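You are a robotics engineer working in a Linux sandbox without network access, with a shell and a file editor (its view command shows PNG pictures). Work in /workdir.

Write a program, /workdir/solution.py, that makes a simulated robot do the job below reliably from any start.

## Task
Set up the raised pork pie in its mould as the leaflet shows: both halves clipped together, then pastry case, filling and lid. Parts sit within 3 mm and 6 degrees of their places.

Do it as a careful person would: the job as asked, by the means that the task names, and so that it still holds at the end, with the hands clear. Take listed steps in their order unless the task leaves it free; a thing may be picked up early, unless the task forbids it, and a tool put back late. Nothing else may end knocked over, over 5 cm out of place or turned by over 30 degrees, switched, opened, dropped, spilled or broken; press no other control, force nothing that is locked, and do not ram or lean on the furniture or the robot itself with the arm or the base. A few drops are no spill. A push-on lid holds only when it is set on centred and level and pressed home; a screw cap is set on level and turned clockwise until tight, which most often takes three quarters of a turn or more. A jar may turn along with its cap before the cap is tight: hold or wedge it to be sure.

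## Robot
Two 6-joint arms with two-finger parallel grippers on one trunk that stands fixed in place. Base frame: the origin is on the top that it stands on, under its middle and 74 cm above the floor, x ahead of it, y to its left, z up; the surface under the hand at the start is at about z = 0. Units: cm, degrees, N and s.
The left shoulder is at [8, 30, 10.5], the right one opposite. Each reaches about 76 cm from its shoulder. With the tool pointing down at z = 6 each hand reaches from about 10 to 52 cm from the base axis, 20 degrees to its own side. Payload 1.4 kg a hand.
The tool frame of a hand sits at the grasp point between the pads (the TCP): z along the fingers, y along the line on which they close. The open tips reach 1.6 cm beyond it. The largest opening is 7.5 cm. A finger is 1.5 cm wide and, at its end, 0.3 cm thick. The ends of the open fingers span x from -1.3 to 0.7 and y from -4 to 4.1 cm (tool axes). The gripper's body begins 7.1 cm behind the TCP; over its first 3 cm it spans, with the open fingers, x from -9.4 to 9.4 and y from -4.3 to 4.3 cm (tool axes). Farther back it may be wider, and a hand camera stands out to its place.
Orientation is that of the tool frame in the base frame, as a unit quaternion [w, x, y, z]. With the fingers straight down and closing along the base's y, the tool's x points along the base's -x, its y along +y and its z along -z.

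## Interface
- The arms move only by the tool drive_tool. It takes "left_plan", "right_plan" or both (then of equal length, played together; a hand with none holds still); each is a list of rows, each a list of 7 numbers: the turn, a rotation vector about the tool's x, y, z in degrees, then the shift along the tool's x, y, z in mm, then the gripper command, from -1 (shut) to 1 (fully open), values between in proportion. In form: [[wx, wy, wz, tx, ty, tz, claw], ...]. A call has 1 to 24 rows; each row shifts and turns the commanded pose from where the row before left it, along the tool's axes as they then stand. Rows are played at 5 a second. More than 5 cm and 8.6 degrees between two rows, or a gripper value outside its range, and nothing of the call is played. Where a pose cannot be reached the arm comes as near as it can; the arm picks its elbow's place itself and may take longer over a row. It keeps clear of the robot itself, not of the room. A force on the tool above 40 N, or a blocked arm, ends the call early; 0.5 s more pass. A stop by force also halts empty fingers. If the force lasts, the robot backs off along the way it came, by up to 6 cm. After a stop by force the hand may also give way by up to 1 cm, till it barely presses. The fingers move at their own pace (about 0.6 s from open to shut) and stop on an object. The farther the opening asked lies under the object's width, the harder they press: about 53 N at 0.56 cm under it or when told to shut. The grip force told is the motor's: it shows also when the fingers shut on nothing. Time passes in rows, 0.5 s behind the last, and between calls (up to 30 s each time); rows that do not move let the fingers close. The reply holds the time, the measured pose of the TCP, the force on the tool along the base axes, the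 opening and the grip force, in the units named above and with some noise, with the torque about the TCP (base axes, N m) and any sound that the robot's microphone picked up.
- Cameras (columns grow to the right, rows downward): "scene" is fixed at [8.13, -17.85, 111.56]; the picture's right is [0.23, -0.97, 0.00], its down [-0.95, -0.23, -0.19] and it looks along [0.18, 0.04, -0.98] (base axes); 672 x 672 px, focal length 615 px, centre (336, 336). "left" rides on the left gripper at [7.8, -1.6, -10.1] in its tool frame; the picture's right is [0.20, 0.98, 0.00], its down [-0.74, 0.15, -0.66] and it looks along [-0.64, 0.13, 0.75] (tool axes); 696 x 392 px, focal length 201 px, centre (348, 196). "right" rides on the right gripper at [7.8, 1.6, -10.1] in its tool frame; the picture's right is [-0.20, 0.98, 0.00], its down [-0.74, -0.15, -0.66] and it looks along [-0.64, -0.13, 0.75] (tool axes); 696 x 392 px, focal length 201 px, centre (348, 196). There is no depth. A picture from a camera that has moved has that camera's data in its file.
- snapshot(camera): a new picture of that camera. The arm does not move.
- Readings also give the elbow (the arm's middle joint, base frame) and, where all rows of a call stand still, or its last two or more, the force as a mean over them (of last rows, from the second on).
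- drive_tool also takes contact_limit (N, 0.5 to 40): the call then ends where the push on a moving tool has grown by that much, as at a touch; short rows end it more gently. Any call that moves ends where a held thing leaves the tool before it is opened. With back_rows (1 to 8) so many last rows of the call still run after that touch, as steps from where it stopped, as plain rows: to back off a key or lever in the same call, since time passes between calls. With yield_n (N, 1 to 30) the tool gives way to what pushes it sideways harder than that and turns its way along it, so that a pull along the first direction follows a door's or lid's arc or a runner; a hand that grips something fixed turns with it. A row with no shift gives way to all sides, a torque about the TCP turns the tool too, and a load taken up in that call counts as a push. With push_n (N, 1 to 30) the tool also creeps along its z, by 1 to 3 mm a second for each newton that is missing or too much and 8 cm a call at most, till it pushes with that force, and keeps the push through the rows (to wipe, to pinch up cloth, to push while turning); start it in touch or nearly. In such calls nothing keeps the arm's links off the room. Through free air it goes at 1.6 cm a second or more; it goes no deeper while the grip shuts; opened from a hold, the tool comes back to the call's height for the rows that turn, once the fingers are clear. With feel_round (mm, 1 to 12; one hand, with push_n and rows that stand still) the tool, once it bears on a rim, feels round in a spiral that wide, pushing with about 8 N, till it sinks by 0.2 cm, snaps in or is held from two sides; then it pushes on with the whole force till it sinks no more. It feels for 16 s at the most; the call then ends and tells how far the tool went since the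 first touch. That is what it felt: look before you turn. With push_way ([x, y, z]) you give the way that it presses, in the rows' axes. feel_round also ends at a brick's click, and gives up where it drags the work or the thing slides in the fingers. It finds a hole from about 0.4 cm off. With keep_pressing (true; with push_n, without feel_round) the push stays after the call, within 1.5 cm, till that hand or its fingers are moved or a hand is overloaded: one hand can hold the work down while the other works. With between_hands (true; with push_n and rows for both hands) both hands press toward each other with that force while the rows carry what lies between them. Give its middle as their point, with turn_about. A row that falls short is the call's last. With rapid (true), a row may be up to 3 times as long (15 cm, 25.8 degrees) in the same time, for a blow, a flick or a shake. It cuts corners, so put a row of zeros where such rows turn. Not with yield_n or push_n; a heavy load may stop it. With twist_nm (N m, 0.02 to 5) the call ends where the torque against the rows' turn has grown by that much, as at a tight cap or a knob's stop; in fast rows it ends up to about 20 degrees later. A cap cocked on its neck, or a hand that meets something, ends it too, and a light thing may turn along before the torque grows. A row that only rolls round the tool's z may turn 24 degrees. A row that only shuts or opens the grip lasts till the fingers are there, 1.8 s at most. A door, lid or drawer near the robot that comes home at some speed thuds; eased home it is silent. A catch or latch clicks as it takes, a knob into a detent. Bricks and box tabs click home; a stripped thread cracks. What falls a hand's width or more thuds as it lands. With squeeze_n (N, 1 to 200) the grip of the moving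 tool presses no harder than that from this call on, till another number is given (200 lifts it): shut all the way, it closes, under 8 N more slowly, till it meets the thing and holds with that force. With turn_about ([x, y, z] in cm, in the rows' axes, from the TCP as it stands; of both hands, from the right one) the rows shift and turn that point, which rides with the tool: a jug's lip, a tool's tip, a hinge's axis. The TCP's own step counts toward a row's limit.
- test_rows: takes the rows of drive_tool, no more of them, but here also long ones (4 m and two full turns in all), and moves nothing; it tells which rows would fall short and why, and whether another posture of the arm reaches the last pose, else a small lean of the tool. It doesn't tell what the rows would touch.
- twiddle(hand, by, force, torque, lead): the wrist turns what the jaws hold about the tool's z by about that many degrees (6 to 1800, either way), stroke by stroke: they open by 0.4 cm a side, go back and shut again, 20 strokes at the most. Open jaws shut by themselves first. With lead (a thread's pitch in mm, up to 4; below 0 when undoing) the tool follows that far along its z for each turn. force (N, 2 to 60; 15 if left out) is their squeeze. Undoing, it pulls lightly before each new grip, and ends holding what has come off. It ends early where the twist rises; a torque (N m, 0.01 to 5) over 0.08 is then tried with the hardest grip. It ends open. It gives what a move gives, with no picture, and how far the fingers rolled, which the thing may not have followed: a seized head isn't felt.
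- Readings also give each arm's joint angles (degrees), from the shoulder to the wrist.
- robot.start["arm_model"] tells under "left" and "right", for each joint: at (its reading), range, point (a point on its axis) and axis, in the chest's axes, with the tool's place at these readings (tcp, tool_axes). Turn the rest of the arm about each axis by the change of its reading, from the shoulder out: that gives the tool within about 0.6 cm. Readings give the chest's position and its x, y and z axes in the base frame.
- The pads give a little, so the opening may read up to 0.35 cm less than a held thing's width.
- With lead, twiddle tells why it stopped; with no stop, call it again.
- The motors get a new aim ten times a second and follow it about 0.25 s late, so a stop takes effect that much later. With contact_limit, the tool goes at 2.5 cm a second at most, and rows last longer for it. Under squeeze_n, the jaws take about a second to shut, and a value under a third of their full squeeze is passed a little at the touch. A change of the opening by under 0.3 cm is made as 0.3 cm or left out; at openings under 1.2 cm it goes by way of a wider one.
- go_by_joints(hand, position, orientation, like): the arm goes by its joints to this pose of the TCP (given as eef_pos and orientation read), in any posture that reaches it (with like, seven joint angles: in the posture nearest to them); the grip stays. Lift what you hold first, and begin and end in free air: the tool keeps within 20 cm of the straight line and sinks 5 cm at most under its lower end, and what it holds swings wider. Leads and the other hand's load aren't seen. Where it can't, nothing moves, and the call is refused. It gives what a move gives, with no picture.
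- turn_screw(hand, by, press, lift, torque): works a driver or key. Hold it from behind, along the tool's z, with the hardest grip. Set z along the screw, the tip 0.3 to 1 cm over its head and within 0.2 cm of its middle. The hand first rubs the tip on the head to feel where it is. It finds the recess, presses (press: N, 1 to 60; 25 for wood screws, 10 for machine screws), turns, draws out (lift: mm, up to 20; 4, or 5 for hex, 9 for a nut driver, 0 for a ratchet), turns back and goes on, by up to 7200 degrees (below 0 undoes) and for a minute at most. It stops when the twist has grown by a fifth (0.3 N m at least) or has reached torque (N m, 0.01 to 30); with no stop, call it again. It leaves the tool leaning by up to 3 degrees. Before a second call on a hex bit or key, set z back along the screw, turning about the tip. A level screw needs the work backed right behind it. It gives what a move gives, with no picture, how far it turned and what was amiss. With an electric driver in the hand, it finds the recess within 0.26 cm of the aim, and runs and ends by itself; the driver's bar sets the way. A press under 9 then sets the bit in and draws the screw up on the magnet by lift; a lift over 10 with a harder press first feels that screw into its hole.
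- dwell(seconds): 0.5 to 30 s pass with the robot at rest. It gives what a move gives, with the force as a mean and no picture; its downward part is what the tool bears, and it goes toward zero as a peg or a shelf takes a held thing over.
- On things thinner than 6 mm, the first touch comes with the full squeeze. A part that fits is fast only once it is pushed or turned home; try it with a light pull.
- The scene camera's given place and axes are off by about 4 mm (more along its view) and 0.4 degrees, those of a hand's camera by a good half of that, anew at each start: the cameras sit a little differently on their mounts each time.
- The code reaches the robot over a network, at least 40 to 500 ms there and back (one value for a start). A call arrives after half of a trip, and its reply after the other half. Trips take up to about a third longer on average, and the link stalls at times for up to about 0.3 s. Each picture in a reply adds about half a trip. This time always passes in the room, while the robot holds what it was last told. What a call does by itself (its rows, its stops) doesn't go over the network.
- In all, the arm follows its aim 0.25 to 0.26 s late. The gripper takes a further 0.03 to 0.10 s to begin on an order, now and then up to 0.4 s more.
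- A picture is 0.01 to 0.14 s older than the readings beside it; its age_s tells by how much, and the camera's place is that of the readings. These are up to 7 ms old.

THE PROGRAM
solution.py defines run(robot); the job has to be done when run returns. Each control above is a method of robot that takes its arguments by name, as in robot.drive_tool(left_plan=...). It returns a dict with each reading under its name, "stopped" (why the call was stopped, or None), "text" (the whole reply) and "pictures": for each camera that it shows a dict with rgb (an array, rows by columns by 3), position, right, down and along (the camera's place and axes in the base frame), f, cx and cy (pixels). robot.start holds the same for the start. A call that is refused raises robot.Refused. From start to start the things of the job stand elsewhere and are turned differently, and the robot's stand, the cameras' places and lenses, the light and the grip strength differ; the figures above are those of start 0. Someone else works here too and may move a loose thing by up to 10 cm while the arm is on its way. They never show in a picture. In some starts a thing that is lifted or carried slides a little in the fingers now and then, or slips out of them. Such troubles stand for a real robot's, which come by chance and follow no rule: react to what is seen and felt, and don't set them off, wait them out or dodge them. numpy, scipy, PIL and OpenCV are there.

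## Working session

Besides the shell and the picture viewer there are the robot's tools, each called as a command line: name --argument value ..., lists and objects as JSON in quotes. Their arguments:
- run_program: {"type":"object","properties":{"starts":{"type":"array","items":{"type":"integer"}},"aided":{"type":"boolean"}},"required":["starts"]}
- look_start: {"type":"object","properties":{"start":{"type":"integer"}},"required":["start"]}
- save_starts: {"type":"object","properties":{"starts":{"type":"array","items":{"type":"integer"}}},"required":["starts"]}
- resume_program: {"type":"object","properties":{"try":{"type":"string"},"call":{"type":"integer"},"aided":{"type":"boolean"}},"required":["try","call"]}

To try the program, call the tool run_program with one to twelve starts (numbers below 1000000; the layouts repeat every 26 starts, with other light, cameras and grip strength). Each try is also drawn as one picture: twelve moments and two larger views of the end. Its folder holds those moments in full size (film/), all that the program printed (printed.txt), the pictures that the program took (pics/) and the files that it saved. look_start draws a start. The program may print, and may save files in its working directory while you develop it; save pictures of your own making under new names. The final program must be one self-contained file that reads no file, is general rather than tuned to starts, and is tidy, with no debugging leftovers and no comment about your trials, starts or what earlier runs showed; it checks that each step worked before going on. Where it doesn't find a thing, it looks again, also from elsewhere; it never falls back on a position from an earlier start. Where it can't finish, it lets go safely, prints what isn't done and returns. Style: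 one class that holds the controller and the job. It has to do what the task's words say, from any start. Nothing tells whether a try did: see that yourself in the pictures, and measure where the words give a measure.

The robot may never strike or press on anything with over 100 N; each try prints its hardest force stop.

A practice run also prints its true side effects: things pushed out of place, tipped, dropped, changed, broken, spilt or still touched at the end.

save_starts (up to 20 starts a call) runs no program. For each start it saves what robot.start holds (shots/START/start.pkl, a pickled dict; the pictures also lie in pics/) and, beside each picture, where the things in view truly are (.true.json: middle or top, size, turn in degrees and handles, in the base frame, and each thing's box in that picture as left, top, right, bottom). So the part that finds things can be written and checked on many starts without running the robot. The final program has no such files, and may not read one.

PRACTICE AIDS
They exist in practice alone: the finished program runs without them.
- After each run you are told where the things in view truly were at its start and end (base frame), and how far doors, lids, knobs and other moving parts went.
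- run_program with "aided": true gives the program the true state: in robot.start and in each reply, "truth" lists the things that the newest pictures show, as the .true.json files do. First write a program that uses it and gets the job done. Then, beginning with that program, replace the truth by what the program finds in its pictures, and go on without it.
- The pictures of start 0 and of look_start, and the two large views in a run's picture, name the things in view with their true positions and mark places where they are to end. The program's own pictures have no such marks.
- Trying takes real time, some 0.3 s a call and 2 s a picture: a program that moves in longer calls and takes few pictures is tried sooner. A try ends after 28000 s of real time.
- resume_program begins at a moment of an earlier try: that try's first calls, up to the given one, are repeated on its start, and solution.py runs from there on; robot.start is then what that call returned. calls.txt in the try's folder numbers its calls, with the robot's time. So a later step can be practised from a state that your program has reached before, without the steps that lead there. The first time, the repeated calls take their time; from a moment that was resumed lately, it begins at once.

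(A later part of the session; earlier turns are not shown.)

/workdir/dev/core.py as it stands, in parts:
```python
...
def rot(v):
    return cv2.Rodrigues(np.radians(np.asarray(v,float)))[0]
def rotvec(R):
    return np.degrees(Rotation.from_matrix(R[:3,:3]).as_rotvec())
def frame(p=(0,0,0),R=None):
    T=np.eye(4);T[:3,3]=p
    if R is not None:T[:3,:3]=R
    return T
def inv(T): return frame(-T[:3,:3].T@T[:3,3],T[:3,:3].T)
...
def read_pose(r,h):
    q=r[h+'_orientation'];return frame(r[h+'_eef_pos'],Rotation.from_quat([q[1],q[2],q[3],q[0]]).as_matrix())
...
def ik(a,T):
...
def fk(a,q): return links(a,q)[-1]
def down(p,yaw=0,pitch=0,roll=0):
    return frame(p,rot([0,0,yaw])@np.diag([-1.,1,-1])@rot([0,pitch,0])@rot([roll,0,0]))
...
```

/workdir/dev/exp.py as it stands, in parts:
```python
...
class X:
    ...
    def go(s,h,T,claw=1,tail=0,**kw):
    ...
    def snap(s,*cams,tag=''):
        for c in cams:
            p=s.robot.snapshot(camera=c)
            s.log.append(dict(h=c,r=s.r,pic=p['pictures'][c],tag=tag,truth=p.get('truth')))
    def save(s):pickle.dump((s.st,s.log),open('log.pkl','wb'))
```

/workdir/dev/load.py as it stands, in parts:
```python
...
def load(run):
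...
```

```bash
cd /workdir; cat dev/core.py; cat dev/exp.py; cat dev/load.py; cat solution.py
```

```text
import numpy as np, cv2
from types import SimpleNamespace as Bag
from scipy.spatial.transform import Rotation

def rot(v):
    return cv2.Rodrigues(np.radians(np.asarray(v,float)))[0]
def rotvec(R):
    return np.degrees(Rotation.from_matrix(R[:3,:3]).as_rotvec())
def frame(p=(0,0,0),R=None):
    T=np.eye(4);T[:3,3]=p
    if R is not None:T[:3,:3]=R
    return T
def inv(T): return frame(-T[:3,:3].T@T[:3,3],T[:3,:3].T)
def apply(T,P): return np.asarray(P)@T[:3,:3].T+T[:3,3]
def unit(v): return v/(np.linalg.norm(v,axis=-1,keepdims=True)+1e-12)
def read_pose(r,h):
    q=r[h+'_orientation'];return frame(r[h+'_eef_pos'],Rotation.from_quat([q[1],q[2],q[3],q[0]]).as_matrix())
def oval(a,b,z,n=32):
    t=np.arange(n)*2*np.pi/n
    return np.c_[a*np.cos(t),b*np.sin(t),np.full(n,z)]
def rect(a,b,z,r=0.,c=(0,0)):
    t=np.radians(np.linspace(0,90,5) if r else [45])
    P=[(c[0]+sx*(a-r)+r*np.cos(u+k*np.pi/2),c[1]+sy*(b-r)+r*np.sin(u+k*np.pi/2),z) for k,(sx,sy) in enumerate([(1,1),(-1,1),(-1,-1),(1,-1)]) for u in t]
    return np.array(P)
def solid(*lofts,crease=35):
    V,F=[],[]
    for rings in lofts:
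        o=sum(map(len,V));n=len(rings[0]);m=len(rings);P=np.vstack(rings);f=[]
        for k in range(m-1):
            for i in range(n):
                a,b=k*n+i,k*n+(i+1)%n
                f+=[(a,b,b+n),(a,b+n,a+n)]
        f+=[(0,i+1,i) for i in range(1,n-1)]+[((m-1)*n,(m-1)*n+i,(m-1)*n+i+1) for i in range(1,n-1)]
        f=np.array(f)
        if np.linalg.det(P[f]).sum()<0:f=f[:,::-1]
        V.append(P);F.append(f+o)
    V,F=np.vstack(V),np.vstack(F)
    N=unit(np.cross(V[F[:,1]]-V[F[:,0]],V[F[:,2]]-V[F[:,0]]))
    sides={}
    for k,f in enumerate(F):
        for i in range(3):sides.setdefault(tuple(sorted((f[i],f[i-1]))),[]).append(k)
    E=np.array(list(sides));S=np.array(list(sides.values()))
    c=(N[S[:,0]]*N[S[:,1]]).sum(1);k=c<0.99999
    return Bag(V=V,F=F,N=N,D=(N*V[F[:,0]]).sum(1),E=E[k],S=S[k],sharp=c[k]<np.cos(np.radians(crease)),r=np.linalg.norm(V,axis=1).max())
def view_of(pic):
    R=np.array([pic['right'],pic['down'],pic['along']]).T
    U,_,W=np.linalg.svd(R)
    return Bag(T=frame(pic['position'],U@W),f=pic['f'],c=np.array([pic['cx'],pic['cy']])-0.5,rgb=pic['rgb'],img=cv2.GaussianBlur(pic['rgb'].astype(np.float32),(0,0),0.6),blockers=[])
def project(v,C):
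    return C[...,:2]/np.maximum(C[...,2:],0.5)*v.f+v.c
def hidden(mesh,M,C,gap=0.12):
    eye=inv(M)[:3,3]
    tri=apply(M,mesh.V)[mesh.F[mesh.N@eye-mesh.D>1e-3]]
    if not len(tri) or not len(C):return np.zeros(len(C),bool)
    lam=(np.linalg.inv(tri.transpose(0,2,1)).reshape(-1,3).astype(np.float32)@C.T.astype(np.float32)).reshape(len(tri),3,-1)
    return ((lam.min(1)>0)&(lam.sum(1)>1+gap/np.linalg.norm(C,axis=1))).any(0)
def outline(mesh,T,v,step=3.,others=(),only_rim=False):
    M=inv(v.T)@T;eye=inv(M)[:3,3]
    front=(mesh.N@eye>mesh.D)[mesh.S]
    rim=front[:,0]!=front[:,1]
    k=rim if only_rim else rim|(mesh.sharp&front.any(1))
    A,B=mesh.V[mesh.E[k,0]],mesh.V[mesh.E[k,1]]
    out=unit(mesh.N[mesh.S[k]].sum(1));rim=rim[k]
    L=np.linalg.norm(B-A,axis=1)*v.f/np.maximum(np.linalg.norm((A+B)/2-eye,axis=1),8)
    s=np.r_[0,np.cumsum(L)];u=np.arange(step/2,s[-1],step);i=np.searchsorted(s,u)-1
    P=A[i]+((u-s[i])/L[i])[:,None]*(B-A)[i];D=unit(B-A)[i]
    flip=(np.cross(P-eye,D)*out[i]).sum(1)<0
    D[flip]*=-1
    C=apply(M,P);p=project(v,C);h,w=v.img.shape[:2]
    ok=(C[:,2]>2)&(p[:,0]>3)&(p[:,1]>3)&(p[:,0]<w-4)&(p[:,1]<h-4)
    for m,X in [(mesh,T)]+list(others)+v.blockers:
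        ok[ok]=~hidden(m,inv(v.T)@X,C[ok])
    return P[ok],D[ok],rim[i][ok]
def normals(v,M,P,D):
    C=apply(M,P);n=unit(np.cross(C,D@M[:3,:3].T)[:,:2])
    return C,project(v,C),n
def sample(img,p):
    p=p.astype(np.float32)
    return cv2.remap(img,p[...,0],p[...,1],cv2.INTER_LINEAR,borderMode=cv2.BORDER_REPLICATE)
def redness(c):
    return (c[...,0]-np.maximum(c[...,1],c[...,2]))/(c[...,0]+12)
def draw(v,items,sc=2,box=None):
    im=cv2.resize(v.rgb,None,fx=sc,fy=sc,interpolation=cv2.INTER_CUBIC)
    for m,T,*col in items:
        P,D,_=outline(m,T,v,step=2.5)
        for q in (project(v,apply(inv(v.T)@T,P))+.5)*sc-.5:
            cv2.circle(im,(int(round(q[0]*16)),int(round(q[1]*16))),10 if sc<4 else 20,col[0] if col else (0,255,0),-1,cv2.LINE_AA,4)
    if box is not None: im=im[box[1]*sc:box[3]*sc,box[0]*sc:box[2]*sc]
    return im
def sheet(ims,cols,out):
    from PIL import Image
    H=max(i.shape[0] for i in ims);W=max(i.shape[1] for i in ims)
    S=np.zeros((H*((len(ims)+cols-1)//cols),W*cols,3),np.uint8)
    for k,i in enumerate(ims):S[k//cols*H:k//cols*H+i.shape[0],k%cols*W:k%cols*W+i.shape[1]]=i
    Image.fromarray(S).save(out)
def edge_offsets(v,p,n,reach,cue=None):
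    s=np.arange(-2*reach-3,2*reach+3.01,.5)
    q=p[:,None]+s[None,:,None]*n[:,None];t=n[:,None,::-1]*[1,-1]
    c=(sample(v.img,q)+sample(v.img,q+t)+sample(v.img,q-t))/3
    g=np.linalg.norm(c[:,2:]-c[:,:-2],axis=2)
    m=g[:,3:-3];peak=(m>=g[:,2:-4])&(m>g[:,4:-2])
    w=m/(m+8)*peak*(m>2.5)
    if cue:w=w*cue(c[:,:-8],c[:,8:])
    s=s[4:-4]
    k=(w*np.exp(-.5*(s/reach)**2)).argmax(1);i=np.arange(len(p))
    a,b,d=g[i,k+2],g[i,k+3],g[i,k+4]
    return s[k]+np.clip(.25*(a-d)/np.minimum(a-2*b+d,-1e-3),-.25,.25),w[i,k]
def step_pose(G,x): return G@frame(x[:3],rot(x[3:]))@inv(G)
def fit(items,T0,views,G,sigma,reaches=(6,4,3,2,1.5,1,1),noise=1.0,start=None,others=(),info=None):
    """items: (mesh, offset, cue, only_rim)"""
    T=T0 if start is None else start
    Gi=inv(G);W=np.diag(1/np.array(sigma,float)**2)
    for it,reach in enumerate(reaches):
        if it%3==0:
            sets=[(v,X,cue,*outline(m,T@X,v,others=[(m2,T@X2) for m2,X2,*_ in items if m2 is not m]+list(others),only_rim=o)[:2]) for v in views for m,X,cue,o in items]
            sets=[s for s in sets if len(s[3])]
        if not sets: return T,0,W
        J,r,w=[],[],[]
        for v,X,cue,P,D in sets:
            C,p,n=normals(v,inv(v.T)@T@X,P,D)
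            d,wi=edge_offsets(v,p,n,reach,cue)
            a=np.c_[n,-(n*C[:,:2]).sum(1)/C[:,2]]*(v.f/C[:,2:])@(Gi@v.T)[:3,:3].T
            J.append(np.c_[a,np.radians(np.cross(apply(Gi@T@X,P),a))]);r.append(d);w.append(wi)
        J,r,w=np.vstack(J),np.concatenate(r),np.concatenate(w)
        off=Gi@T@inv(T0)@G;x0=np.r_[off[:3,3],rotvec(off)];x=np.zeros(6)
        for scale in (1,.6,.4):
            e=r-J@x;u=w/(1+(e/(scale*reach))**2)**2/(noise*max(reach,1))**2
            H=(J.T*u)@J+W
            x=np.linalg.solve(H,(J.T*u)@r-W@x0)
        T=step_pose(G,x)@T
    e=r-J@x
    if info is not None: info.update(e=e,w=w,sets=sets)
    return T,float(np.mean(w*np.exp(-.5*(e/.7)**2))),H
def red_in(a,b): return np.clip((redness(a)-.2)*8,0,1)*np.clip((.25-redness(b))*8,0,1)
def red_out(a,b): return red_in(b,a)
LOW=np.array([-140,-88,2,-88,-88,-118.]);HIGH=np.array([140,118,175,88,88,118.])
def arm_of(start,h):
    m=start['arm_model'][h];P=np.array(m['point'])+start['chest position'];A=np.array(m['axis'])
    tool=frame(np.array(m['tcp'])+start['chest position'],np.array(m['tool_axes']).T)
    wrist=P[6]+A[6]*((P[5]-P[6])@A[6])
    fore=P[4]-P[3]
    bend=np.degrees(np.arccos(unit(fore)@unit(P[3]-P[1])))-m['at'][3]
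    return Bag(name=h,foot=np.r_[P[0,:2],P[1,2]],out=np.linalg.norm((P[1]-P[0])[:2]),upper=np.linalg.norm(P[3]-P[1]),fore=np.linalg.norm(fore),bend=bend,link=np.linalg.norm(wrist-P[4]),wrist=apply(inv(tool),wrist))
def ik(a,T):
    W=apply(T,a.wrist)-a.foot;az=np.degrees(np.arctan2(W[1],W[0]))
    R=rot([0,0,-az])@T[:3,:3]
    pitch=np.degrees(np.arctan2(R[0,2],R[2,2]));pitch=(pitch+30)%360-30
    side=-np.degrees(np.arcsin(np.clip(R[1,2],-1,1)))
    L=rot([-side,0,0])@rot([0,-pitch,0])@R
    roll=np.degrees(np.arctan2(L[1,0],L[0,0]))
    r=np.hypot(W[0],W[1])-a.out-a.link*np.sin(np.radians(pitch));z=W[2]-a.link*np.cos(np.radians(pitch))
    c=(r*r+z*z-a.upper**2-a.fore**2)/(2*a.upper*a.fore)
    e=np.arccos(np.clip(c,-1,1))
    sh=np.degrees(np.arctan2(r,z)-np.arctan2(a.fore*np.sin(e),a.upper+a.fore*np.cos(e)))
    el=np.degrees(e)-a.bend-(100*(c-1)+30 if c>1 else 0)
    return np.array([az,sh,el,pitch-sh-el,side,roll])
def links(a,q):
    S=frame(a.foot,rot([0,0,q[0]]))@frame([a.out,0,0],rot([0,q[1],0]))
    E=S@frame([0,0,a.upper],rot([0,q[2]+a.bend,0]))
    F=E@frame([0,0,a.fore],rot([0,q[3]-a.bend,0]))
    W=F@frame([0,0,a.link],rot([q[4],0,0])@rot([0,0,q[5]]))
    return S,E,F,W,W@frame(-a.wrist)
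def fk(a,q): return links(a,q)[-1]
def down(p,yaw=0,pitch=0,roll=0):
    return frame(p,rot([0,0,yaw])@np.diag([-1.,1,-1])@rot([0,pitch,0])@rot([roll,0,0]))
def board_edge(a,b):
    darker=np.clip((.85-b[...,0]/(a[...,0]+1))*8,0,1)
    return np.clip((redness(a)-.2)*8,0,1)*np.maximum(np.clip((.25-redness(b))*8,0,1),darker)
import pickle
from core import *
np.set_printoptions(precision=2,suppress=True,linewidth=200)
class X:
    def __init__(s,robot):
        s.robot=robot;s.st=robot.start;s.log=[];s.r=s.st
        s.arms={h:arm_of(s.st,h) for h in('left','right')};s.cmd={h:read_pose(s.st,h) for h in s.arms}
    def go(s,h,T,claw=1,tail=0,**kw):
        q=ik(s.arms[h],T)
        if (q<LOW).any() or (q>HIGH).any(): print('limit',T[:3,3],q);return
        T0=s.cmd[h];a=s.arms[h];q0=ik(a,T0)
        n=int(max(1,np.ceil(np.linalg.norm(T[:3,3]-T0[:3,3])/2.5),np.ceil(np.abs(q-q0).max()/6),np.ceil(np.linalg.norm(rotvec(inv(T0)@T))/5.5)))
        P=[fk(a,q0+(q-q0)*i/n) for i in range(n+1)]
        for i in range(n+1):P[i][:3,3]=T0[:3,3]+(T[:3,3]-T0[:3,3])*i/n
        rows=[list(rotvec(inv(A)@B))+list((inv(A)@B)[:3,3]*10)+[claw] for A,B in zip(P,P[1:])]+[[0]*6+[claw]]*tail
        for i in range(0,len(rows),24): s.r=s.robot.drive_tool(**{h+'_plan':rows[i:i+24]},**kw)
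        s.cmd[h]=T.copy()
        if s.r['stopped']:print(s.r['stopped'])
        return s.r
    def snap(s,*cams,tag=''):
        for c in cams:
            p=s.robot.snapshot(camera=c)
            s.log.append(dict(h=c,r=s.r,pic=p['pictures'][c],tag=tag,truth=p.get('truth')))
    def save(s):pickle.dump((s.st,s.log),open('log.pkl','wb'))
import pickle
from core import *
np.set_printoptions(precision=2,suppress=True,linewidth=200)
board=solid([rect(28,14,0),rect(28,14,1.5)])
plate=solid([rect(8,4.5,1.89,2),rect(8,4.5,1.9,2)]);top=solid([rect(28,14,1.49),rect(28,14,1.5)]);I=np.eye(4)
def load(run):
    st,log=pickle.load(open(f'../runs/{run}/log.pkl','rb'))
    b=[t for t in st['truth'] if t['name']=='mould base'][0]['centre'];B=frame([b[0],b[1],0],rot([0,0,-90]))
    for e in log:
        v=e['v']=view_of(e['pic'])
        if e['h']=='scene':G,sg=v.T,[.6,.6,.6,.5,.5,.5]
        else:
            R=read_pose(e['r'],e['h']);e['M']=inv(R)@v.T;G,sg=R@frame([0,0,-13]),[1,1,1,4,4,4]
        T,e['s'],H=fit([(board,I,red_in,True),(plate,I,red_out,True)],B,[v],G,sg,reaches=(16,12,12,8,6,4,3))
        T,e['s'],e['H']=fit([(top,I,board_edge,True),(plate,I,red_out,True)],B,[v],G,sg,reaches=(2,1.5,1,1),start=T)
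        v.T=B@inv(T)@v.T
    return st,log,B
def plane(v,T,xr,yr,sc=50,gamma=.6,grid=1):
    X,Y=np.meshgrid(np.arange(xr[0],xr[1],1/sc),np.arange(yr[0],yr[1],1/sc))
    p=project(v,apply(inv(v.T)@T,np.stack([X,Y,0*X],-1))).astype(np.float32)
    im=cv2.remap(v.rgb,p[...,0],p[...,1],cv2.INTER_CUBIC);im=(255*(im/255.)**gamma).astype(np.uint8);o=im.copy()
    for x in np.arange(np.ceil(xr[0]),xr[1],grid):
        cv2.line(o,(int((x-xr[0])*sc),0),(int((x-xr[0])*sc),9999),(0,255,255),1);cv2.putText(im,'%g'%x,(int((x-xr[0])*sc)+2,12),0,.45,(0,0,255));cv2.putText(o,'%g'%x,(int((x-xr[0])*sc)+2,12),0,.45,(0,0,255))
    for y in np.arange(np.ceil(yr[0]),yr[1],grid):
        cv2.line(o,(0,int((y-yr[0])*sc)),(9999,int((y-yr[0])*sc)),(0,255,255),1);cv2.putText(im,'%g'%y,(2,int((y-yr[0])*sc)-2),0,.45,(0,0,255));cv2.putText(o,'%g'%y,(2,int((y-yr[0])*sc)-2),0,.45,(0,0,255))
    return cv2.addWeighted(im,.7,o,.3,0)
from scipy.optimize import least_squares
def tie(mesh,P):
    A,B=mesh.V[mesh.E[:,0]],mesh.V[mesh.E[:,1]];d=B-A
    t=np.clip(((P[:,None]-A)*d).sum(2)/(d*d).sum(1),0,1)
    k=np.linalg.norm(A+t[...,None]*d-P[:,None],axis=2).argmin(1)
    return mesh.E[k],t[np.arange(len(P)),k][:,None]
def shape_fit(make,p0,ps,obs,nfree,fs,cue=None,only_rim=False,reaches=(5,3,2,1.5,1,1),keep=None):
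    """obs: (view, function(x6)->pose of mesh, group)"""
    p0=np.array(p0,float);x=np.r_[p0,np.zeros(6*nfree)];x0=x.copy();sg=np.r_[np.ones(len(p0))*ps,np.tile(fs,nfree)];n=len(p0)
    for reach in reaches:
        m=make(x[:n]);D=[]
        for v,f,g in obs:
            T=f(x[n+6*g:n+6*g+6]);P,d,_=outline(m,T,v,only_rim=only_rim,step=2)
            if keep is not None:k=keep(P);P,d=P[k],d[k]
            if len(P)<3:continue
            C,p,nn=normals(v,inv(v.T)@T,P,d);o,w=edge_offsets(v,p,nn,reach,cue)
            D.append((v,f,g,*tie(m,P),p+nn*o[:,None],nn,np.sqrt(w)))
        def res(x):
            V=make(x[:n]).V
            r=[w*((project(v,apply(inv(v.T)@f(x[n+6*g:n+6*g+6]),V[E[:,0]]*(1-t)+V[E[:,1]]*t))-q)*nn).sum(1) for v,f,g,E,t,q,nn,w in D]
            r=np.concatenate(r);r=np.sign(r)*np.sqrt(np.log1p((r/(.4*reach))**2))*.4*reach
            return np.r_[r,(x-x0)/sg]
        x=least_squares(res,x,max_nfev=6).x
    r=res(x)[:-len(x)];print('median',np.median(np.abs(r[r!=0])).round(3),len(r))
    return x[:n],x[n:].reshape(-1,6)
import sys
sys.path.insert(0,'/workdir/dev')
from exp import *
def run(robot):
    x=X(robot);L,R='left','right'
    x.go(R,down([39,-29,14]));x.go(R,down([29,-6,13]))
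    x.go(L,down([39,29,14]));x.go(L,down([33,16,12],0))
    x.go(L,down([35,14,8],-20,-15,0),1)
    for yaw in [0,45,90,135,160]:
        x.go(R,down([29,-4,8],yaw),1,2);x.snap(L,R,tag='gripper')
    x.go(R,down([29,-4,10],90),1,2)
    x.go(L,down([29,29,14],0),1);x.go(R,down([29,-5,13],0))
    for name,p in [('half',[40,0]),('case',[41,-17]),('lid',[28.5,-22])]:
        for yaw,pitch,roll,d in [(0,0,0,2),(60,0,0,2),(120,0,0,0),(-40,0,0,0),(20,-25,0,0),(20,-30,0,-7)]:
            T=down([p[0],p[1],10],yaw,pitch,roll)@frame([d,0,0]);T[2,3]=10
            if x.go(R,T,1,1):x.snap(R,tag=name)
    x.go(R,down([30,-8,10],0));x.go(R,down([30,-9,4.5],0));x.snap(R,tag='lidlow')
    x.go(R,down([30,-9,12],0))
    x.save()
```

View /workdir/start0/pics/000_scene.png

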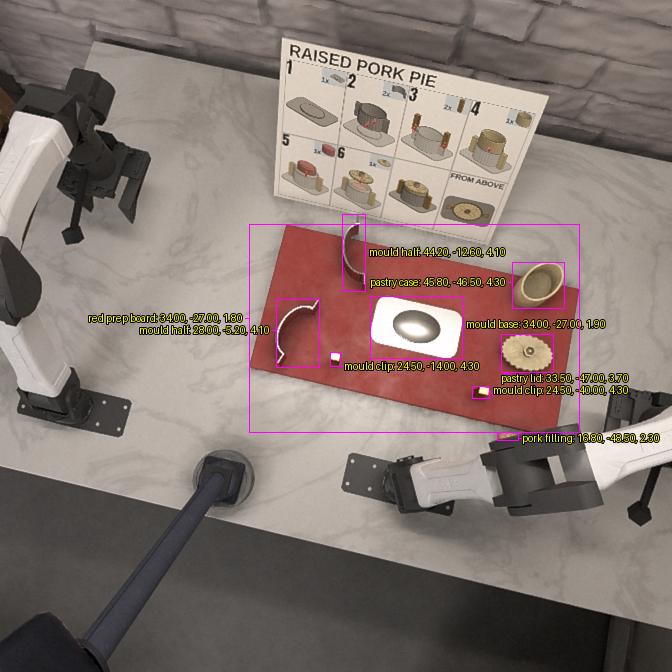

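```bash
cd /workdir; cat tools/*.py; ls pics start0/pics shots/1 shots/1/pics; python3 -c "
import json
for s in [0,1,21]:
    d=json.load(open(f'shots/{s}/pics/000_scene.true.json'))
    print(json.dumps(d)[:2500])
"
```

```text
import sys
from PIL import Image, ImageDraw
# out cols size  file:x0,y0,x1,y1 ...
out=sys.argv[1];cols=int(sys.argv[2]);W=int(sys.argv[3]);items=sys.argv[4:]
cs=[]
for it in items:
    f,b=it.split(':');b=[int(x) for x in b.split(',')]
    im=Image.open(f).convert('RGB').crop(b);s=W/im.width
    c=im.resize((W,int(im.height*s)),Image.BICUBIC);ImageDraw.Draw(c).text((5,5),f.split('/')[-1],fill=(255,255,0),font_size=16);cs.append(c)
H=max(c.height for c in cs)
S=Image.new('RGB',(W*cols,H*((len(cs)+cols-1)//cols)))
for i,c in enumerate(cs): S.paste(c,((i%cols)*W,(i//cols)*H))
S.save(out)
import sys
from PIL import Image, ImageDraw
out=sys.argv[1];cols=int(sys.argv[2]);sc=float(sys.argv[3]);fs=sys.argv[4:]
ims=[Image.open(f).convert('RGB') for f in fs]
W=int(max(i.width for i in ims)*sc);H=int(max(i.height for i in ims)*sc)
S=Image.new('RGB',(W*cols,H*((len(ims)+cols-1)//cols)))
for i,(f,im) in enumerate(zip(fs,ims)):
    c=im.resize((int(im.width*sc),int(im.height*sc)),Image.LANCZOS)
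    ImageDraw.Draw(c).text((5,5),f.split('/')[-1],fill=(255,255,0),font_size=16)
    S.paste(c,((i%cols)*W,(i//cols)*H))
S.save(out)
import json,pickle,sys,numpy as np
from PIL import Image, ImageDraw
def sheet(starts,out):
    W,H=640,400
    S=Image.new('RGB',(W*3,H*3))
    for i,s in enumerate(starts):
        im=Image.open(f'shots/{s}/pics/000_scene.png')
        T=json.load(open(f'shots/{s}/pics/000_scene.true.json'))['things']
        b=np.array([t['box'] for t in T if 'leaflet' not in t['name'] and 'box' in t])
        x0,y0,x1,y1=b[:,0].min()-15,b[:,1].min()-15,b[:,2].max()+15,b[:,3].max()+15
        w=max(x1-x0,(y1-y0)*W/H);h=w*H/W
        cx,cy=(x0+x1)/2,(y0+y1)/2
        c=im.crop((int(cx-w/2),int(cy-h/2),int(cx+w/2),int(cy+h/2))).resize((W,H),Image.LANCZOS)
        ImageDraw.Draw(c).text((5,5),str(s),fill=(255,255,0),font_size=24)
        S.paste(c,((i%3)*W,(i//3)*H))
    S.save(out)
sheet(range(0,9),'/tmp/s0.png');sheet(range(9,18),'/tmp/s1.png');sheet(range(18,27),'/tmp/s2.png')
pics:

shots/1:
pics
start.pkl

shots/1/pics:
000_left.json
000_left.png
000_left.true.json
000_right.json
000_right.png
000_right.true.json
000_scene.json
000_scene.png
000_scene.true.json

start0/pics:
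000_left.json
000_left.png
000_right.json
000_right.png
000_scene.json
000_scene.png
{"time_s": 0.0, "things": [{"name": "mould half", "centre": [28.0, -5.2, 4.1], "size": [13.2, 3.3, 5.2], "yaw": -19.0, "tilt": 0, "foot_top_z": [1.5, 6.7], "box": [276, 299, 319, 367]}, {"name": "mould half", "centre": [44.2, -12.6, 4.1], "size": [13.2, 3.3, 5.2], "yaw": 18.0, "tilt": 0, "foot_top_z": [1.5, 6.7], "box": [342, 214, 365, 291]}, {"name": "mould clip", "centre": [24.5, -14.0, 4.3], "size": [1.6, 1.2, 5.6], "yaw": -90.0, "tilt": 0, "foot_top_z": [1.5, 7.1], "box": [330, 352, 340, 366]}, {"name": "mould clip", "centre": [24.5, -40.0, 4.3], "size": [1.6, 1.2, 5.6], "yaw": -90.0, "tilt": 0, "foot_top_z": [1.5, 7.1], "box": [472, 386, 489, 398]}, {"name": "pastry case", "centre": [45.8, -46.5, 4.3], "size": [8.8, 6.0, 5.6], "yaw": 142.0, "tilt": 0, "foot_top_z": [1.5, 7.1], "box": [512, 262, 564, 308]}, {"name": "pork filling", "centre": [16.8, -48.5, 2.3], "size": [7.4, 4.6, 4.1], "yaw": 92.0, "tilt": 90, "foot_top_z": [-0.4, 5.0], "box": [497, 432, 518, 440]}, {"name": "pastry lid", "centre": [33.5, -47.0, 3.7], "size": [9.2, 6.4, 2.8], "yaw": -90.0, "tilt": 0, "foot_top_z": [2.3, 5.1], "box": [501, 334, 553, 372]}, {"name": "mould base", "centre": [34.0, -27.0, 1.9], "size": [16.0, 9.0, 0.7], "yaw": -90.0, "tilt": 0, "foot_top_z": [1.5, 2.2], "box": [370, 296, 462, 358]}, {"name": "red prep board", "centre": [34.0, -27.0, 1.8], "size": [56.0, 28.0, 3.5], "yaw": -90.0, "tilt": 0, "foot_top_z": [0.0, 3.5], "box": [249, 224, 579, 432]}]}
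{"time_s": 0.0, "things": [{"name": "mould half", "centre": [26.0, 23.8, 3.9], "size": [13.2, 3.3, 5.2], "yaw": 76.0, "tilt": 21, "foot_top_z": [0.0, 7.7], "box": [103, 267, 212, 326]}, {"name": "mould half", "centre": [40.5, 0.3, 4.1], "size": [13.2, 3.3, 5.2], "yaw": 128.0, "tilt": 0, "foot_top_z": [1.5, 6.7], "box": [296, 140, 383, 218]}, {"name": "mould clip", "centre": [19.5, 11.0, 4.3], "size": [1.6, 1.2, 5.6], "yaw": -90.0, "tilt": 0, "foot_top_z": [1.5, 7.1], "box": [247, 346, 265, 363]}, {"name": "mould clip", "centre": [19.5, -15.0, 4.3], "size": [1.6, 1.2, 5.6], "yaw": -90.0, "tilt": 0, "foot_top_z": [1.5, 7.1], "box": [464, 349, 485, 366]}, {"name": "pastry case", "centre": [41.2, -16.7, 4.3], "size": [8.8, 6.0, 5.6], "yaw": 64.0, "tilt": 0, "foot_top_z": [1.5, 7.1], "box": [448, 151, 523, 216]}, {"name": "pork filling", "centre": [37.9, -26.0, 3.6], "size": [7.4, 4.6, 4.1], "yaw": 6.0, "tilt": 0, "foot_top_z": [1.5, 5.6], "box": [538, 180, 581, 245]}, {"name": "pastry lid", "centre": [28.5, -22.0, 3.7], "size": [9.2, 6.4, 2.8], "yaw": -90.0, "tilt": 0, "foot_top_z": [2.3, 5.1], "box": [490, 261, 567, 313]}, {"name": "mould base", "centre": [29.0, -2.0, 1.9], "size": [16.0, 9.0, 0.7], "yaw": -90.0, "tilt": 0, "foot_top_z": [1.5, 2.2], "box": [300, 248, 429, 320]}, {"name": "red prep board", "centre": [29.0, -2.0, 1.8], "size": [56.0, 28.0, 3.5], "yaw": -90.0, "tilt": 0, "foot_top_z": [0.0, 3.5], "box": [135, 176, 594, 400]}, {"name": "pork pie leaflet", "centre": [57.8, -1.2, 13.3], "size": [42.0, 19.3, 26.5], "yaw": -88.0, "tilt": 0, "foot_top_z": [0.0, 26.5], "box": [176, 0, 550, 145]}]}
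{"time_s": 0.0, "things": [{"name": "mould half", "centre": [40.7, 24.9, 1.7], "size": [13.2, 3.3, 5.2], "yaw": 168.0, "tilt": 90, "foot_top_z": [0.0, 3.3], "box": [105, 452, 194, 552]}, {"name": "mould half", "centre": [44.1, 9.3, 4.1], "size": [13.2, 3.3, 5.2], "yaw": -177.0, "tilt": 0, "foot_top_z": [1.5, 6.7], "box": [134, 359, 227, 420]}, {"name": "mould clip", "centre": [24.5, 6.0, 4.3], "size": [1.6, 1.2, 5.6], "yaw": -90.0, "tilt": 0, "foot_top_z": [1.5, 7.1], "box": [319, 425, 334, 449]}, {"name": "mould clip", "centre": [24.5, -20.0, 4.3], "size": [1.6, 1.2, 5.6], "yaw": -90.0, "tilt": 0, "foot_top_z": [1.5, 7.1], "box": [418, 264, 436, 293]}, {"name": "pastry case", "centre": [43.5, -27.0, 4.3], "size": [8.8, 6.0, 5.6], "yaw": -90.0, "tilt": 0, "foot_top_z": [1.5, 7.1], "box": [312, 152, 360, 211]}, {"name": "pork filling", "centre": [24.2, -14.4, 3.6], "size": [7.4, 4.6, 4.1], "yaw": -3.0, "tilt": 0, "foot_top_z": [1.5, 5.6], "box": [383, 290, 433, 337]}, {"name": "pastry lid", "centre": [33.5, -27.0, 3.7], "size": [9.2, 6.4, 2.8], "yaw": -90.0, "tilt": 0, "foot_top_z": [2.3, 5.1], "box": [370, 187, 421, 241]}, {"name": "mould base", "centre": [34.0, -7.0, 1.9], "size": [16.0, 9.0, 0.7], "yaw": -90.0, "tilt": 0, "foot_top_z": [1.5, 2.2], "box": [265, 271, 371, 385]}, {"name": "red prep board", "centre": [34.0, -7.0, 1.8], "size": [56.0, 28.0, 3.5], "yaw": -90.0, "tilt": 0, "foot_top_z": [0.0, 3.5], "box": [117, 136, 501, 561]}, {"name": "pork pie leaflet", "centre": [64.7, -11.9, 13.3], "size": [42.0, 19.3, 26.5], "yaw": -95.0, "tilt": 0, "foot_top_z": [0.0, 26.5], "box": [0, 0, 298, 344]}]}
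```

```bash
cd /workdir; cat > tools/layouts.py <<'E'
import json,glob,numpy as np,cv2
from PIL import Image
def things(s):
    out={}
    for st in (s,s+26):
        for f in glob.glob(f'shots/{st}/pics/*.true.json'):
            for t in json.load(open(f))['things']: out[(t['name'],round(t['centre'][0]),round(t['centre'][1]))]=t
        if st==s and len([k for k in out if 'leaflet' not in k[0]])>=9:break
    return list(out.values())
ims=[]
sc=3.6
for s in range(26):
    im=np.full((int(62*sc),int(110*sc),3),255,np.uint8)
    P=lambda p:np.int32(np.c_[(36-np.asarray(p)[:,1])*sc,(60-np.asarray(p)[:,0])*sc])
    for t in sorted(things(s),key=lambda t:-t['size'][0]):
        c=np.array(t['centre'][:2]);a=np.radians(t['yaw']);R=np.array([[np.cos(a),-np.sin(a)],[np.sin(a),np.cos(a)]]);n=t['name'];u=np.linspace(0,2*np.pi,30)
        if 'leaflet' in n:continue
        if 'half' in n:
            pts=np.r_[[[6.6,-1.6]],np.c_[4.6*np.cos(u/2),3.2*np.sin(u/2)-1.6],[[-6.6,-1.6]]];cv2.polylines(im,[P(pts@R.T+c)],False,(0,0,255) if t['tilt']==0 else (0,160,0) if t['tilt']<60 else (255,0,255),2)
        elif 'pastry' in n or 'filling' in n:
            pts=np.c_[t['size'][0]/2*np.cos(u),t['size'][1]/2*np.sin(u)];col=(200,150,0) if 'pastry' in n else (255,80,80) if t['tilt']==0 else (0,160,0) if t['tilt']<60 else (255,0,255)
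            cv2.polylines(im,[P(pts@R.T+c)],True,col,2)
        else:
            pts=np.array([[1,1],[1,-1],[-1,-1],[-1,1]])*np.array(t['size'][:2])/2;cv2.polylines(im,[P(pts@R.T+c)],True,(0,0,0),1)
    for p in([6,30],[6,-30],[0,0]):cv2.circle(im,tuple(int(x) for x in P([p])[0]),10,(0,0,0),1)
    cv2.putText(im,str(s),(3,18),0,.6,(0,0,0),2);im[:,-1]=0;im[-1]=0;ims.append(im)
while len(ims)%4:ims.append(ims[0]*0)
Image.fromarray(np.vstack([np.hstack(ims[i:i+4]) for i in range(0,len(ims),4)])).save('/tmp/layouts.png')
E
python3 tools/layouts.py
```

```text
(no output)
```

View /tmp/layouts.png

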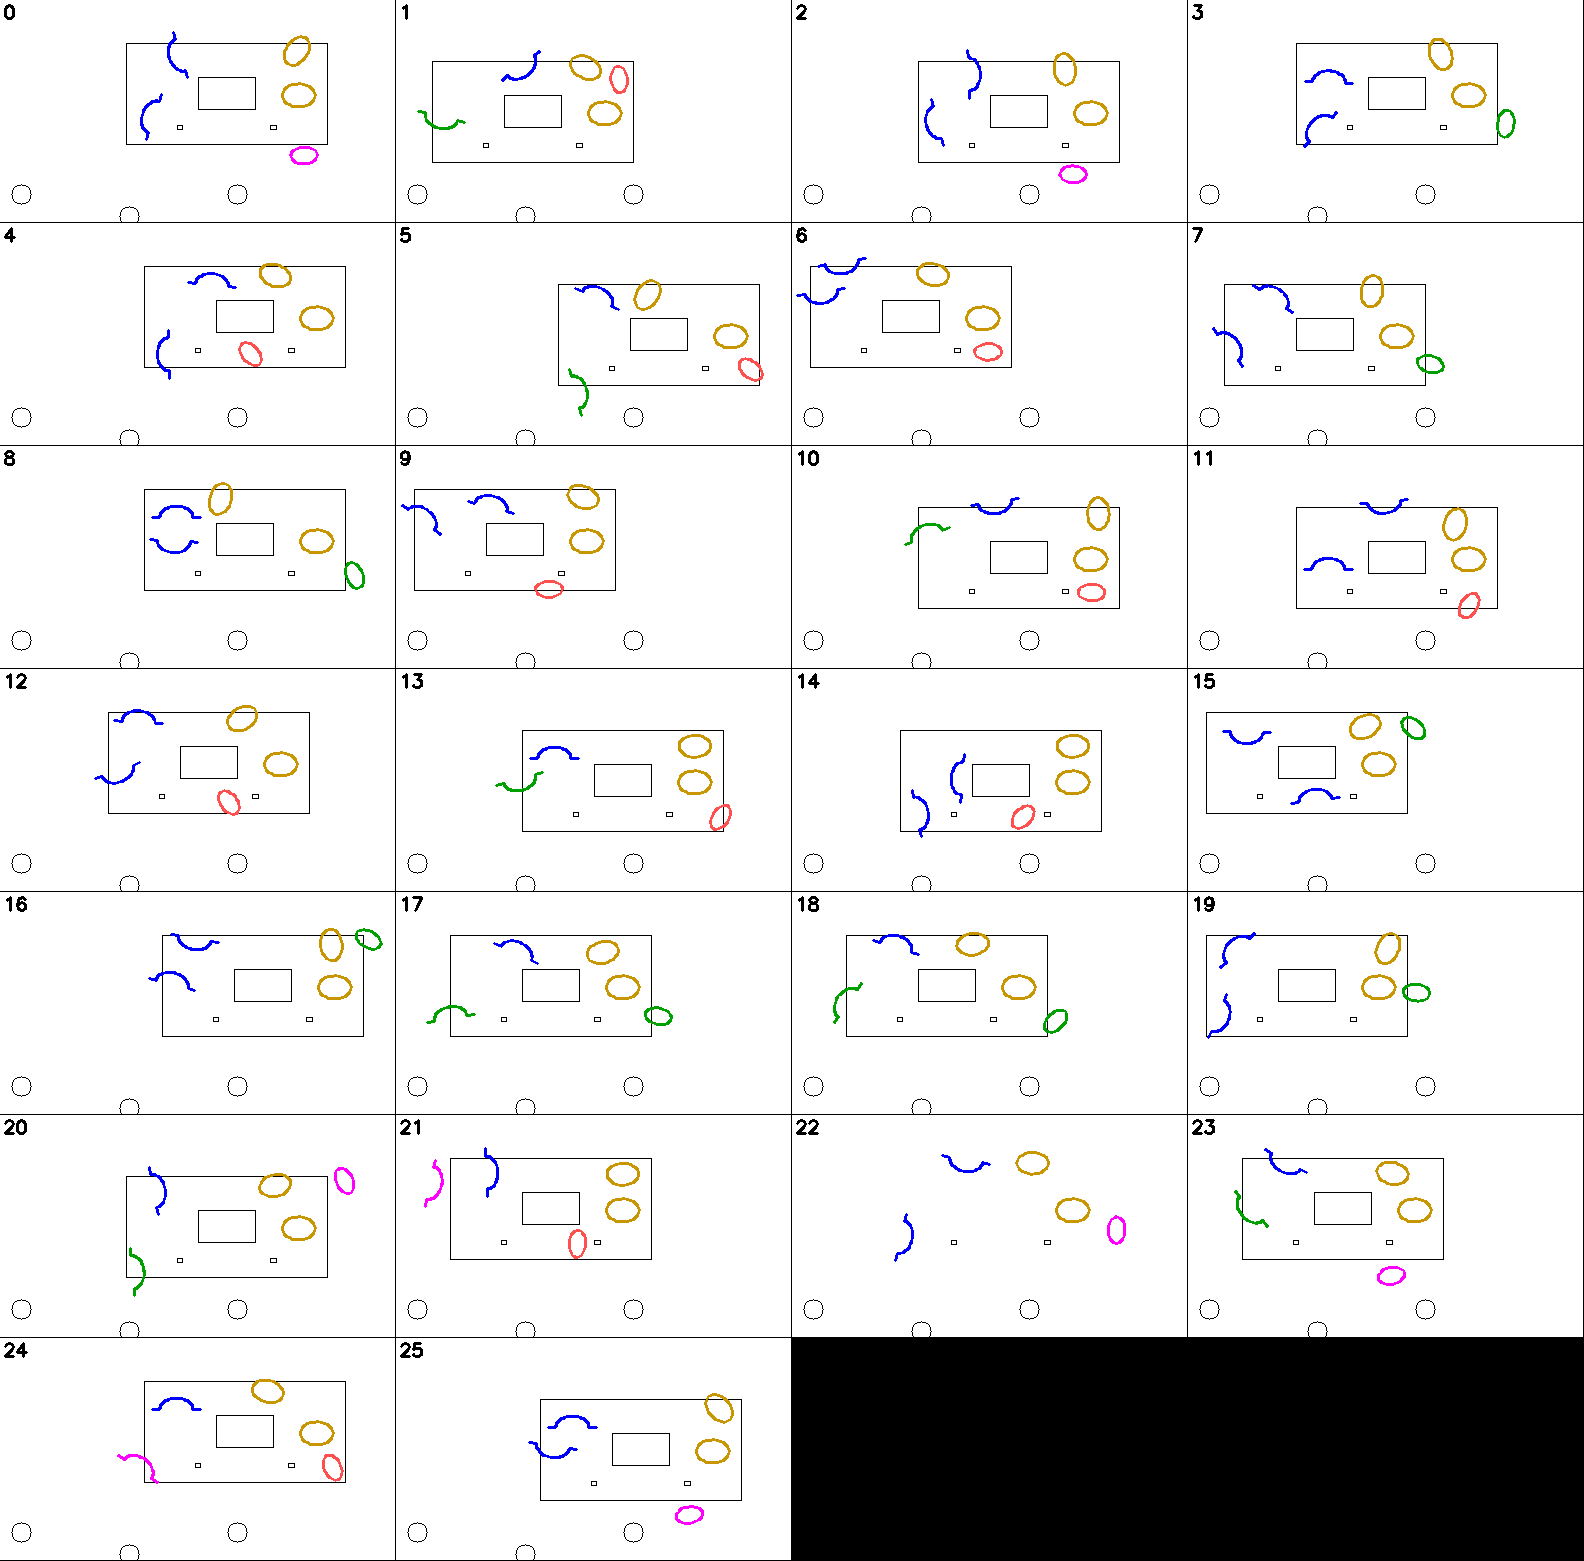

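```bash
cd /workdir; python3 tools/sheet.py; ls runs/008_start1/pics | head -50 | tr '\n' ' '; python3 tools/mont.py /tmp/a.png 2 1 runs/008_start1/pics/*_right.png 2>/dev/null; ls runs/008_start1/pics/*.png | wc -l
```

```text
000_left.json 000_left.png 000_right.json 000_right.png 000_scene.json 000_scene.png 008_left.json 008_left.png 009_right.json 009_right.png 013_left.json 013_left.png 014_right.json 014_right.png 018_left.json 018_left.png 019_right.json 019_right.png 022_left.json 022_left.png 023_right.json 023_right.png 027_left.json 027_left.png 028_right.json 028_right.png 032_left.json 032_left.png 033_right.json 033_right.png 035_left.json 035_left.png 036_right.json 036_right.png 037_scene.json 037_scene.png 039_left.json 039_left.png 040_right.json 040_right.png 041_scene.json 041_scene.png 043_left.json 043_left.png 044_right.json 044_right.png 045_scene.json 045_scene.png 047_left.json 047_left.png 46
```

View /tmp/s2.png

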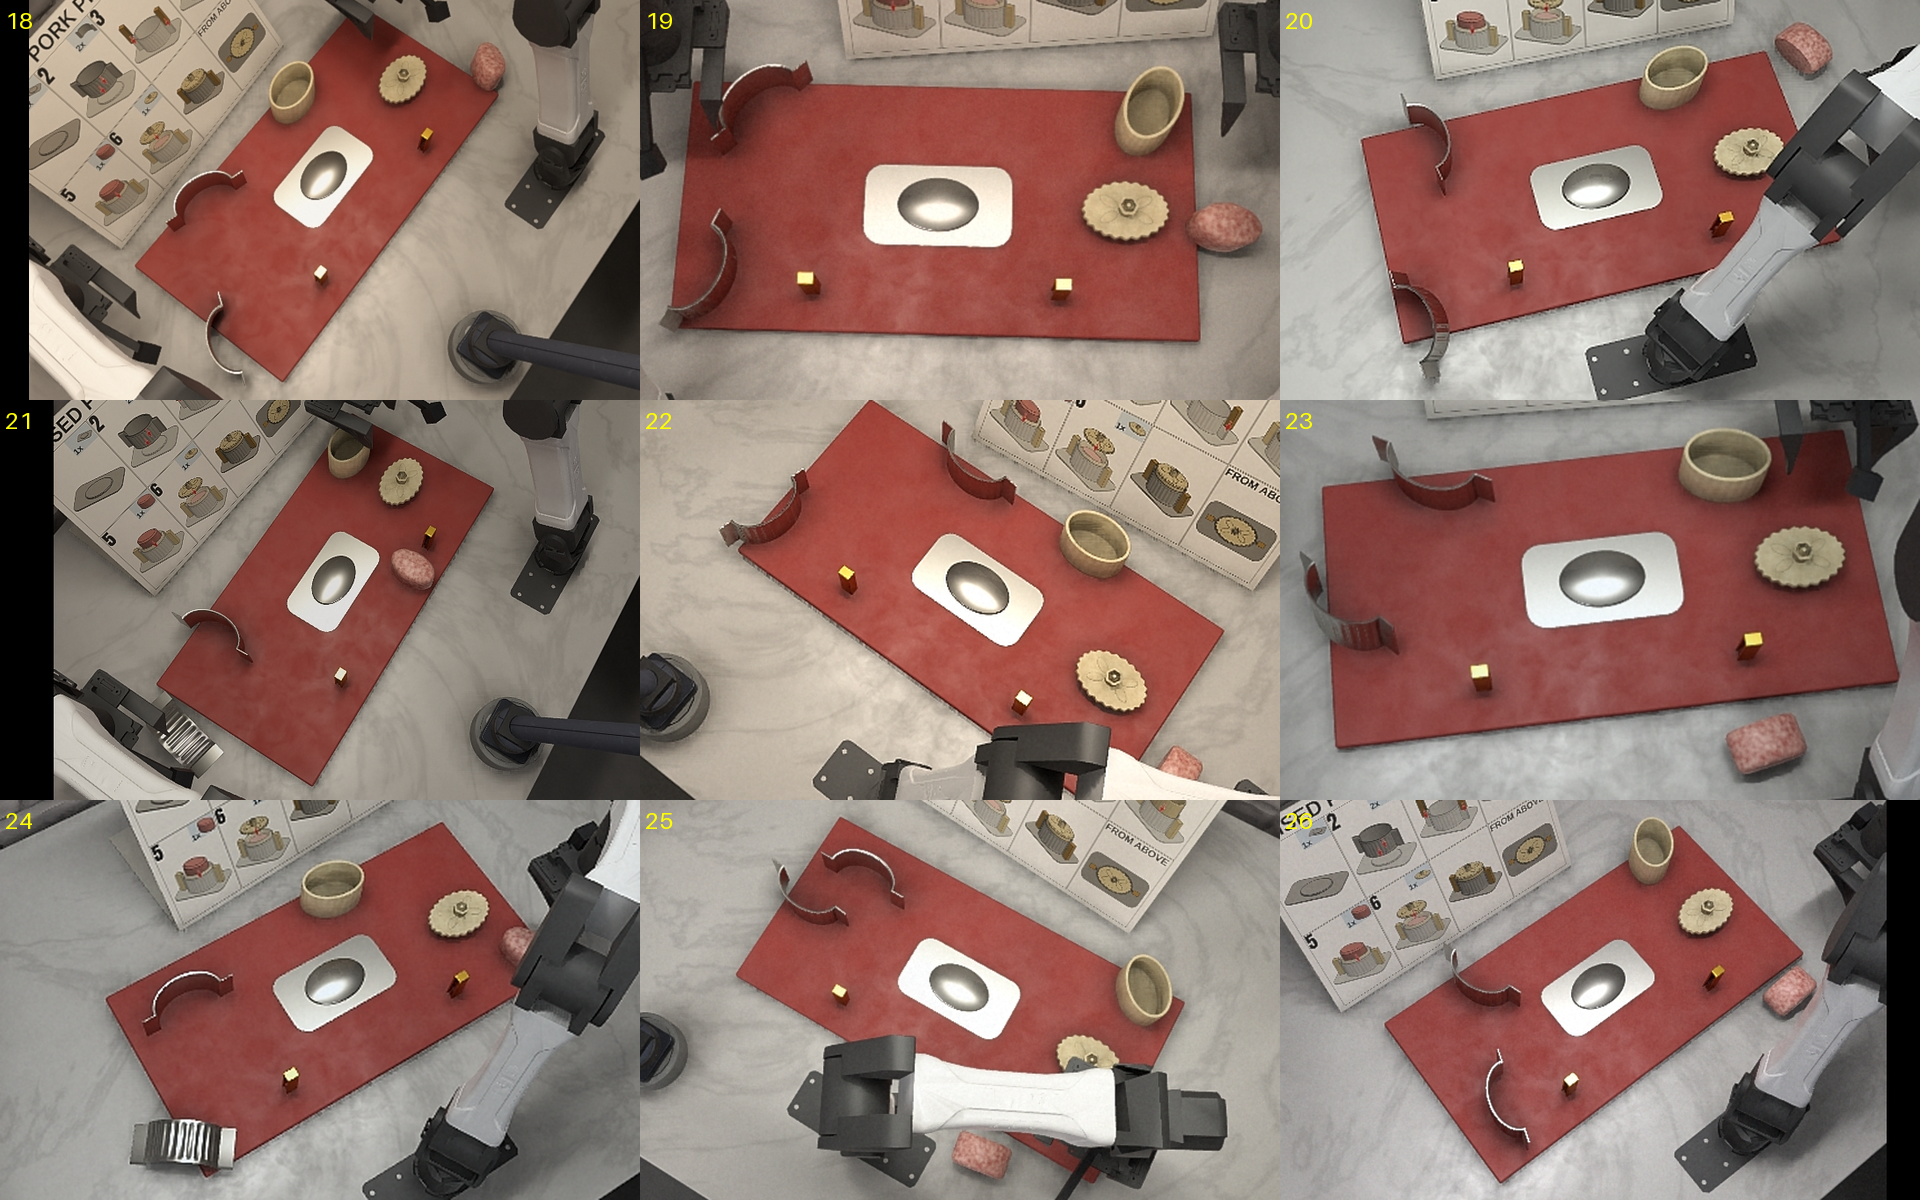

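```bash
cd /workdir; cat > solution.py <<'E'
import sys
sys.path.insert(0,'/workdir/dev')
from exp import *
def run(robot):
    x=X(robot);R='right';a=x.arms[R]
    b=np.array([t for t in x.st['truth'] if t['name']=='mould base'][0]['centre'])
    T=down([b[0],b[1],11],70,-15)
    x.go(R,down([39,-29,14]));x.go(R,T)
    rng=np.random.default_rng(0);db=np.array([.3,.65,.55,.5,.45,.55]);out=[]
    def play(Q,claw=1):
        P=[x.cmd[R]]+[fk(a,q) for q in Q]
        rows=[list(rotvec(inv(A)@B))+list((inv(A)@B)[:3,3]*10)+[claw] for A,B in zip(P,P[1:])]
        x.r=robot.drive_tool(right_plan=rows);x.cmd[R]=P[-1]
        return ik(a,read_pose(x.r,R))
    modes={'one':np.linspace(3,1,14)*(-1.)**np.arange(14),'two':np.repeat(np.linspace(2,.7,10)*(-1.)**np.arange(10),2),'short':np.linspace(2.6,1,8)*(-1.)**np.arange(8),'none':np.zeros(3)}
    for name,amp in modes.items():
        E=[];X_=[]
        for k in range(10):
            G=frame(rng.normal(0,.3,3))@T@frame([0,0,0],rot(rng.normal(0,1,3)));q=ik(a,G)
            got=play([q]+[q+u*db for u in amp]+[q])
            E.append(got-q);X_.append(read_pose(x.r,R)[:3,3]-G[:3,3])
        print(name,np.mean(E,0),np.std(E,0),'mm',np.std(X_,0)*10)
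    x.go(R,down([b[0]-1,b[1]-11,9],60,-10),-1)
    for p in [(-1,-10.5,3.0),(-1,-6.5,3.0),(-1,-10.5,3.0),(-1,-10.5,10)]:
        r=x.go(R,down([b[0]+p[0],b[1]+p[1],p[2]],60,-10),-1,2);print(r['right_eef_pos'],r['right_force']);x.snap(R)
    x.save()
E
```

```text
(no output)
```

run_program --starts '[4,14]' --aided true

```text
start 4: the program crashed; ended at 8 s after 3 calls; force stops 0; side effects: none; picture: runs/010_start4/film.png
truly, at the start (base frame, cm): mould half middle [23.5, -9.3, 4.1], turned 1.0 degrees; mould half middle [44.3, -23.1, 4.1], turned -96.0 degrees; mould clip middle [24.5, -19.0, 4.3], turned -90.0 degrees; mould clip middle [24.5, -45.0, 4.3], turned -90.0 degrees; pastry case middle [45.4, -40.5, 4.3], turned -109.0 degrees; pork filling middle [23.6, -33.6, 3.6], turned -139.0 degrees; pastry lid middle [33.5, -52.0, 3.7], turned -90.0 degrees; mould base middle [34.0, -32.0, 1.9], turned -90.0 degrees; red prep board middle [34.0, -32.0, 1.8], turned -90.0 degrees
truly, at the end (base frame, cm): mould half middle [23.5, -9.3, 4.1], turned 1.0 degrees; mould half middle [44.3, -23.1, 4.1], turned -96.0 degrees; mould clip middle [24.5, -19.0, 4.3], turned -90.0 degrees; mould clip middle [24.5, -45.0, 4.3], turned -90.0 degrees; pastry case middle [45.4, -40.5, 4.3], turned -109.0 degrees; pork filling middle [23.6, -33.6, 3.6], turned -139.0 degrees; pastry lid middle [33.5, -52.0, 3.7], turned -90.0 degrees; mould base middle [34.0, -32.0, 1.9], turned -90.0 degrees; red prep board middle [34.0, -32.0, 1.8], turned -90.0 degrees; pork pie leaflet middle [64.4, -32.0, 13.3], turned -91.0 degrees
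Traceback (most recent call last):
  File "solution.py", line 20, in run
    got=play([q]+[q+u*db for u in amp]+[q])
  File "solution.py", line 13, in play
    x.r=robot.drive_tool(right_plan=rows);x.cmd[R]=P[-1]
        ~~~~~~~~~~~~~~~~^^^^^^^^^^^^^^^^^
Refused: row 3 steps farther than a row can; nothing moved

start 14: the program crashed; ended at 8 s after 3 calls; force stops 0; side effects: none; picture: runs/010_start14/film.png
truly, at the start (base frame, cm): mould half middle [20.2, -0.2, 4.1], turned -169.0 degrees; mould half middle [29.7, -9.8, 4.1], turned -4.0 degrees; mould clip middle [19.5, -9.0, 4.3], turned -90.0 degrees; mould clip middle [19.5, -35.0, 4.3], turned -90.0 degrees; pastry case middle [38.5, -42.0, 4.3], turned -90.0 degrees; pork filling middle [18.9, -28.2, 3.6], turned 136.0 degrees; pastry lid middle [28.5, -42.0, 3.7], turned -90.0 degrees; mould base middle [29.0, -22.0, 1.9], turned -90.0 degrees; red prep board middle [29.0, -22.0, 1.8], turned -90.0 degrees
truly, at the end (base frame, cm): mould half middle [20.2, -0.2, 4.1], turned -169.0 degrees; mould half middle [29.7, -9.8, 4.1], turned -4.0 degrees; mould clip middle [19.5, -9.0, 4.3], turned -90.0 degrees; pastry case middle [38.5, -42.0, 4.3], turned -90.0 degrees; pork filling middle [18.9, -28.2, 3.6], turned 136.0 degrees; pastry lid middle [28.5, -42.0, 3.7], turned -90.0 degrees; mould base middle [29.0, -22.0, 1.9], turned -90.0 degrees; red prep board middle [29.0, -22.0, 1.8], turned -90.0 degrees; pork pie leaflet middle [57.9, -22.3, 13.3], turned -96.0 degrees
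Traceback (most recent call last):
  File "solution.py", line 20, in run
    got=play([q]+[q+u*db for u in amp]+[q])
  File "solution.py", line 13, in play
    x.r=robot.drive_tool(right_plan=rows);x.cmd[R]=P[-1]
        ~~~~~~~~~~~~~~~~^^^^^^^^^^^^^^^^^
Refused: row 3 steps farther than a row can; nothing moved
```

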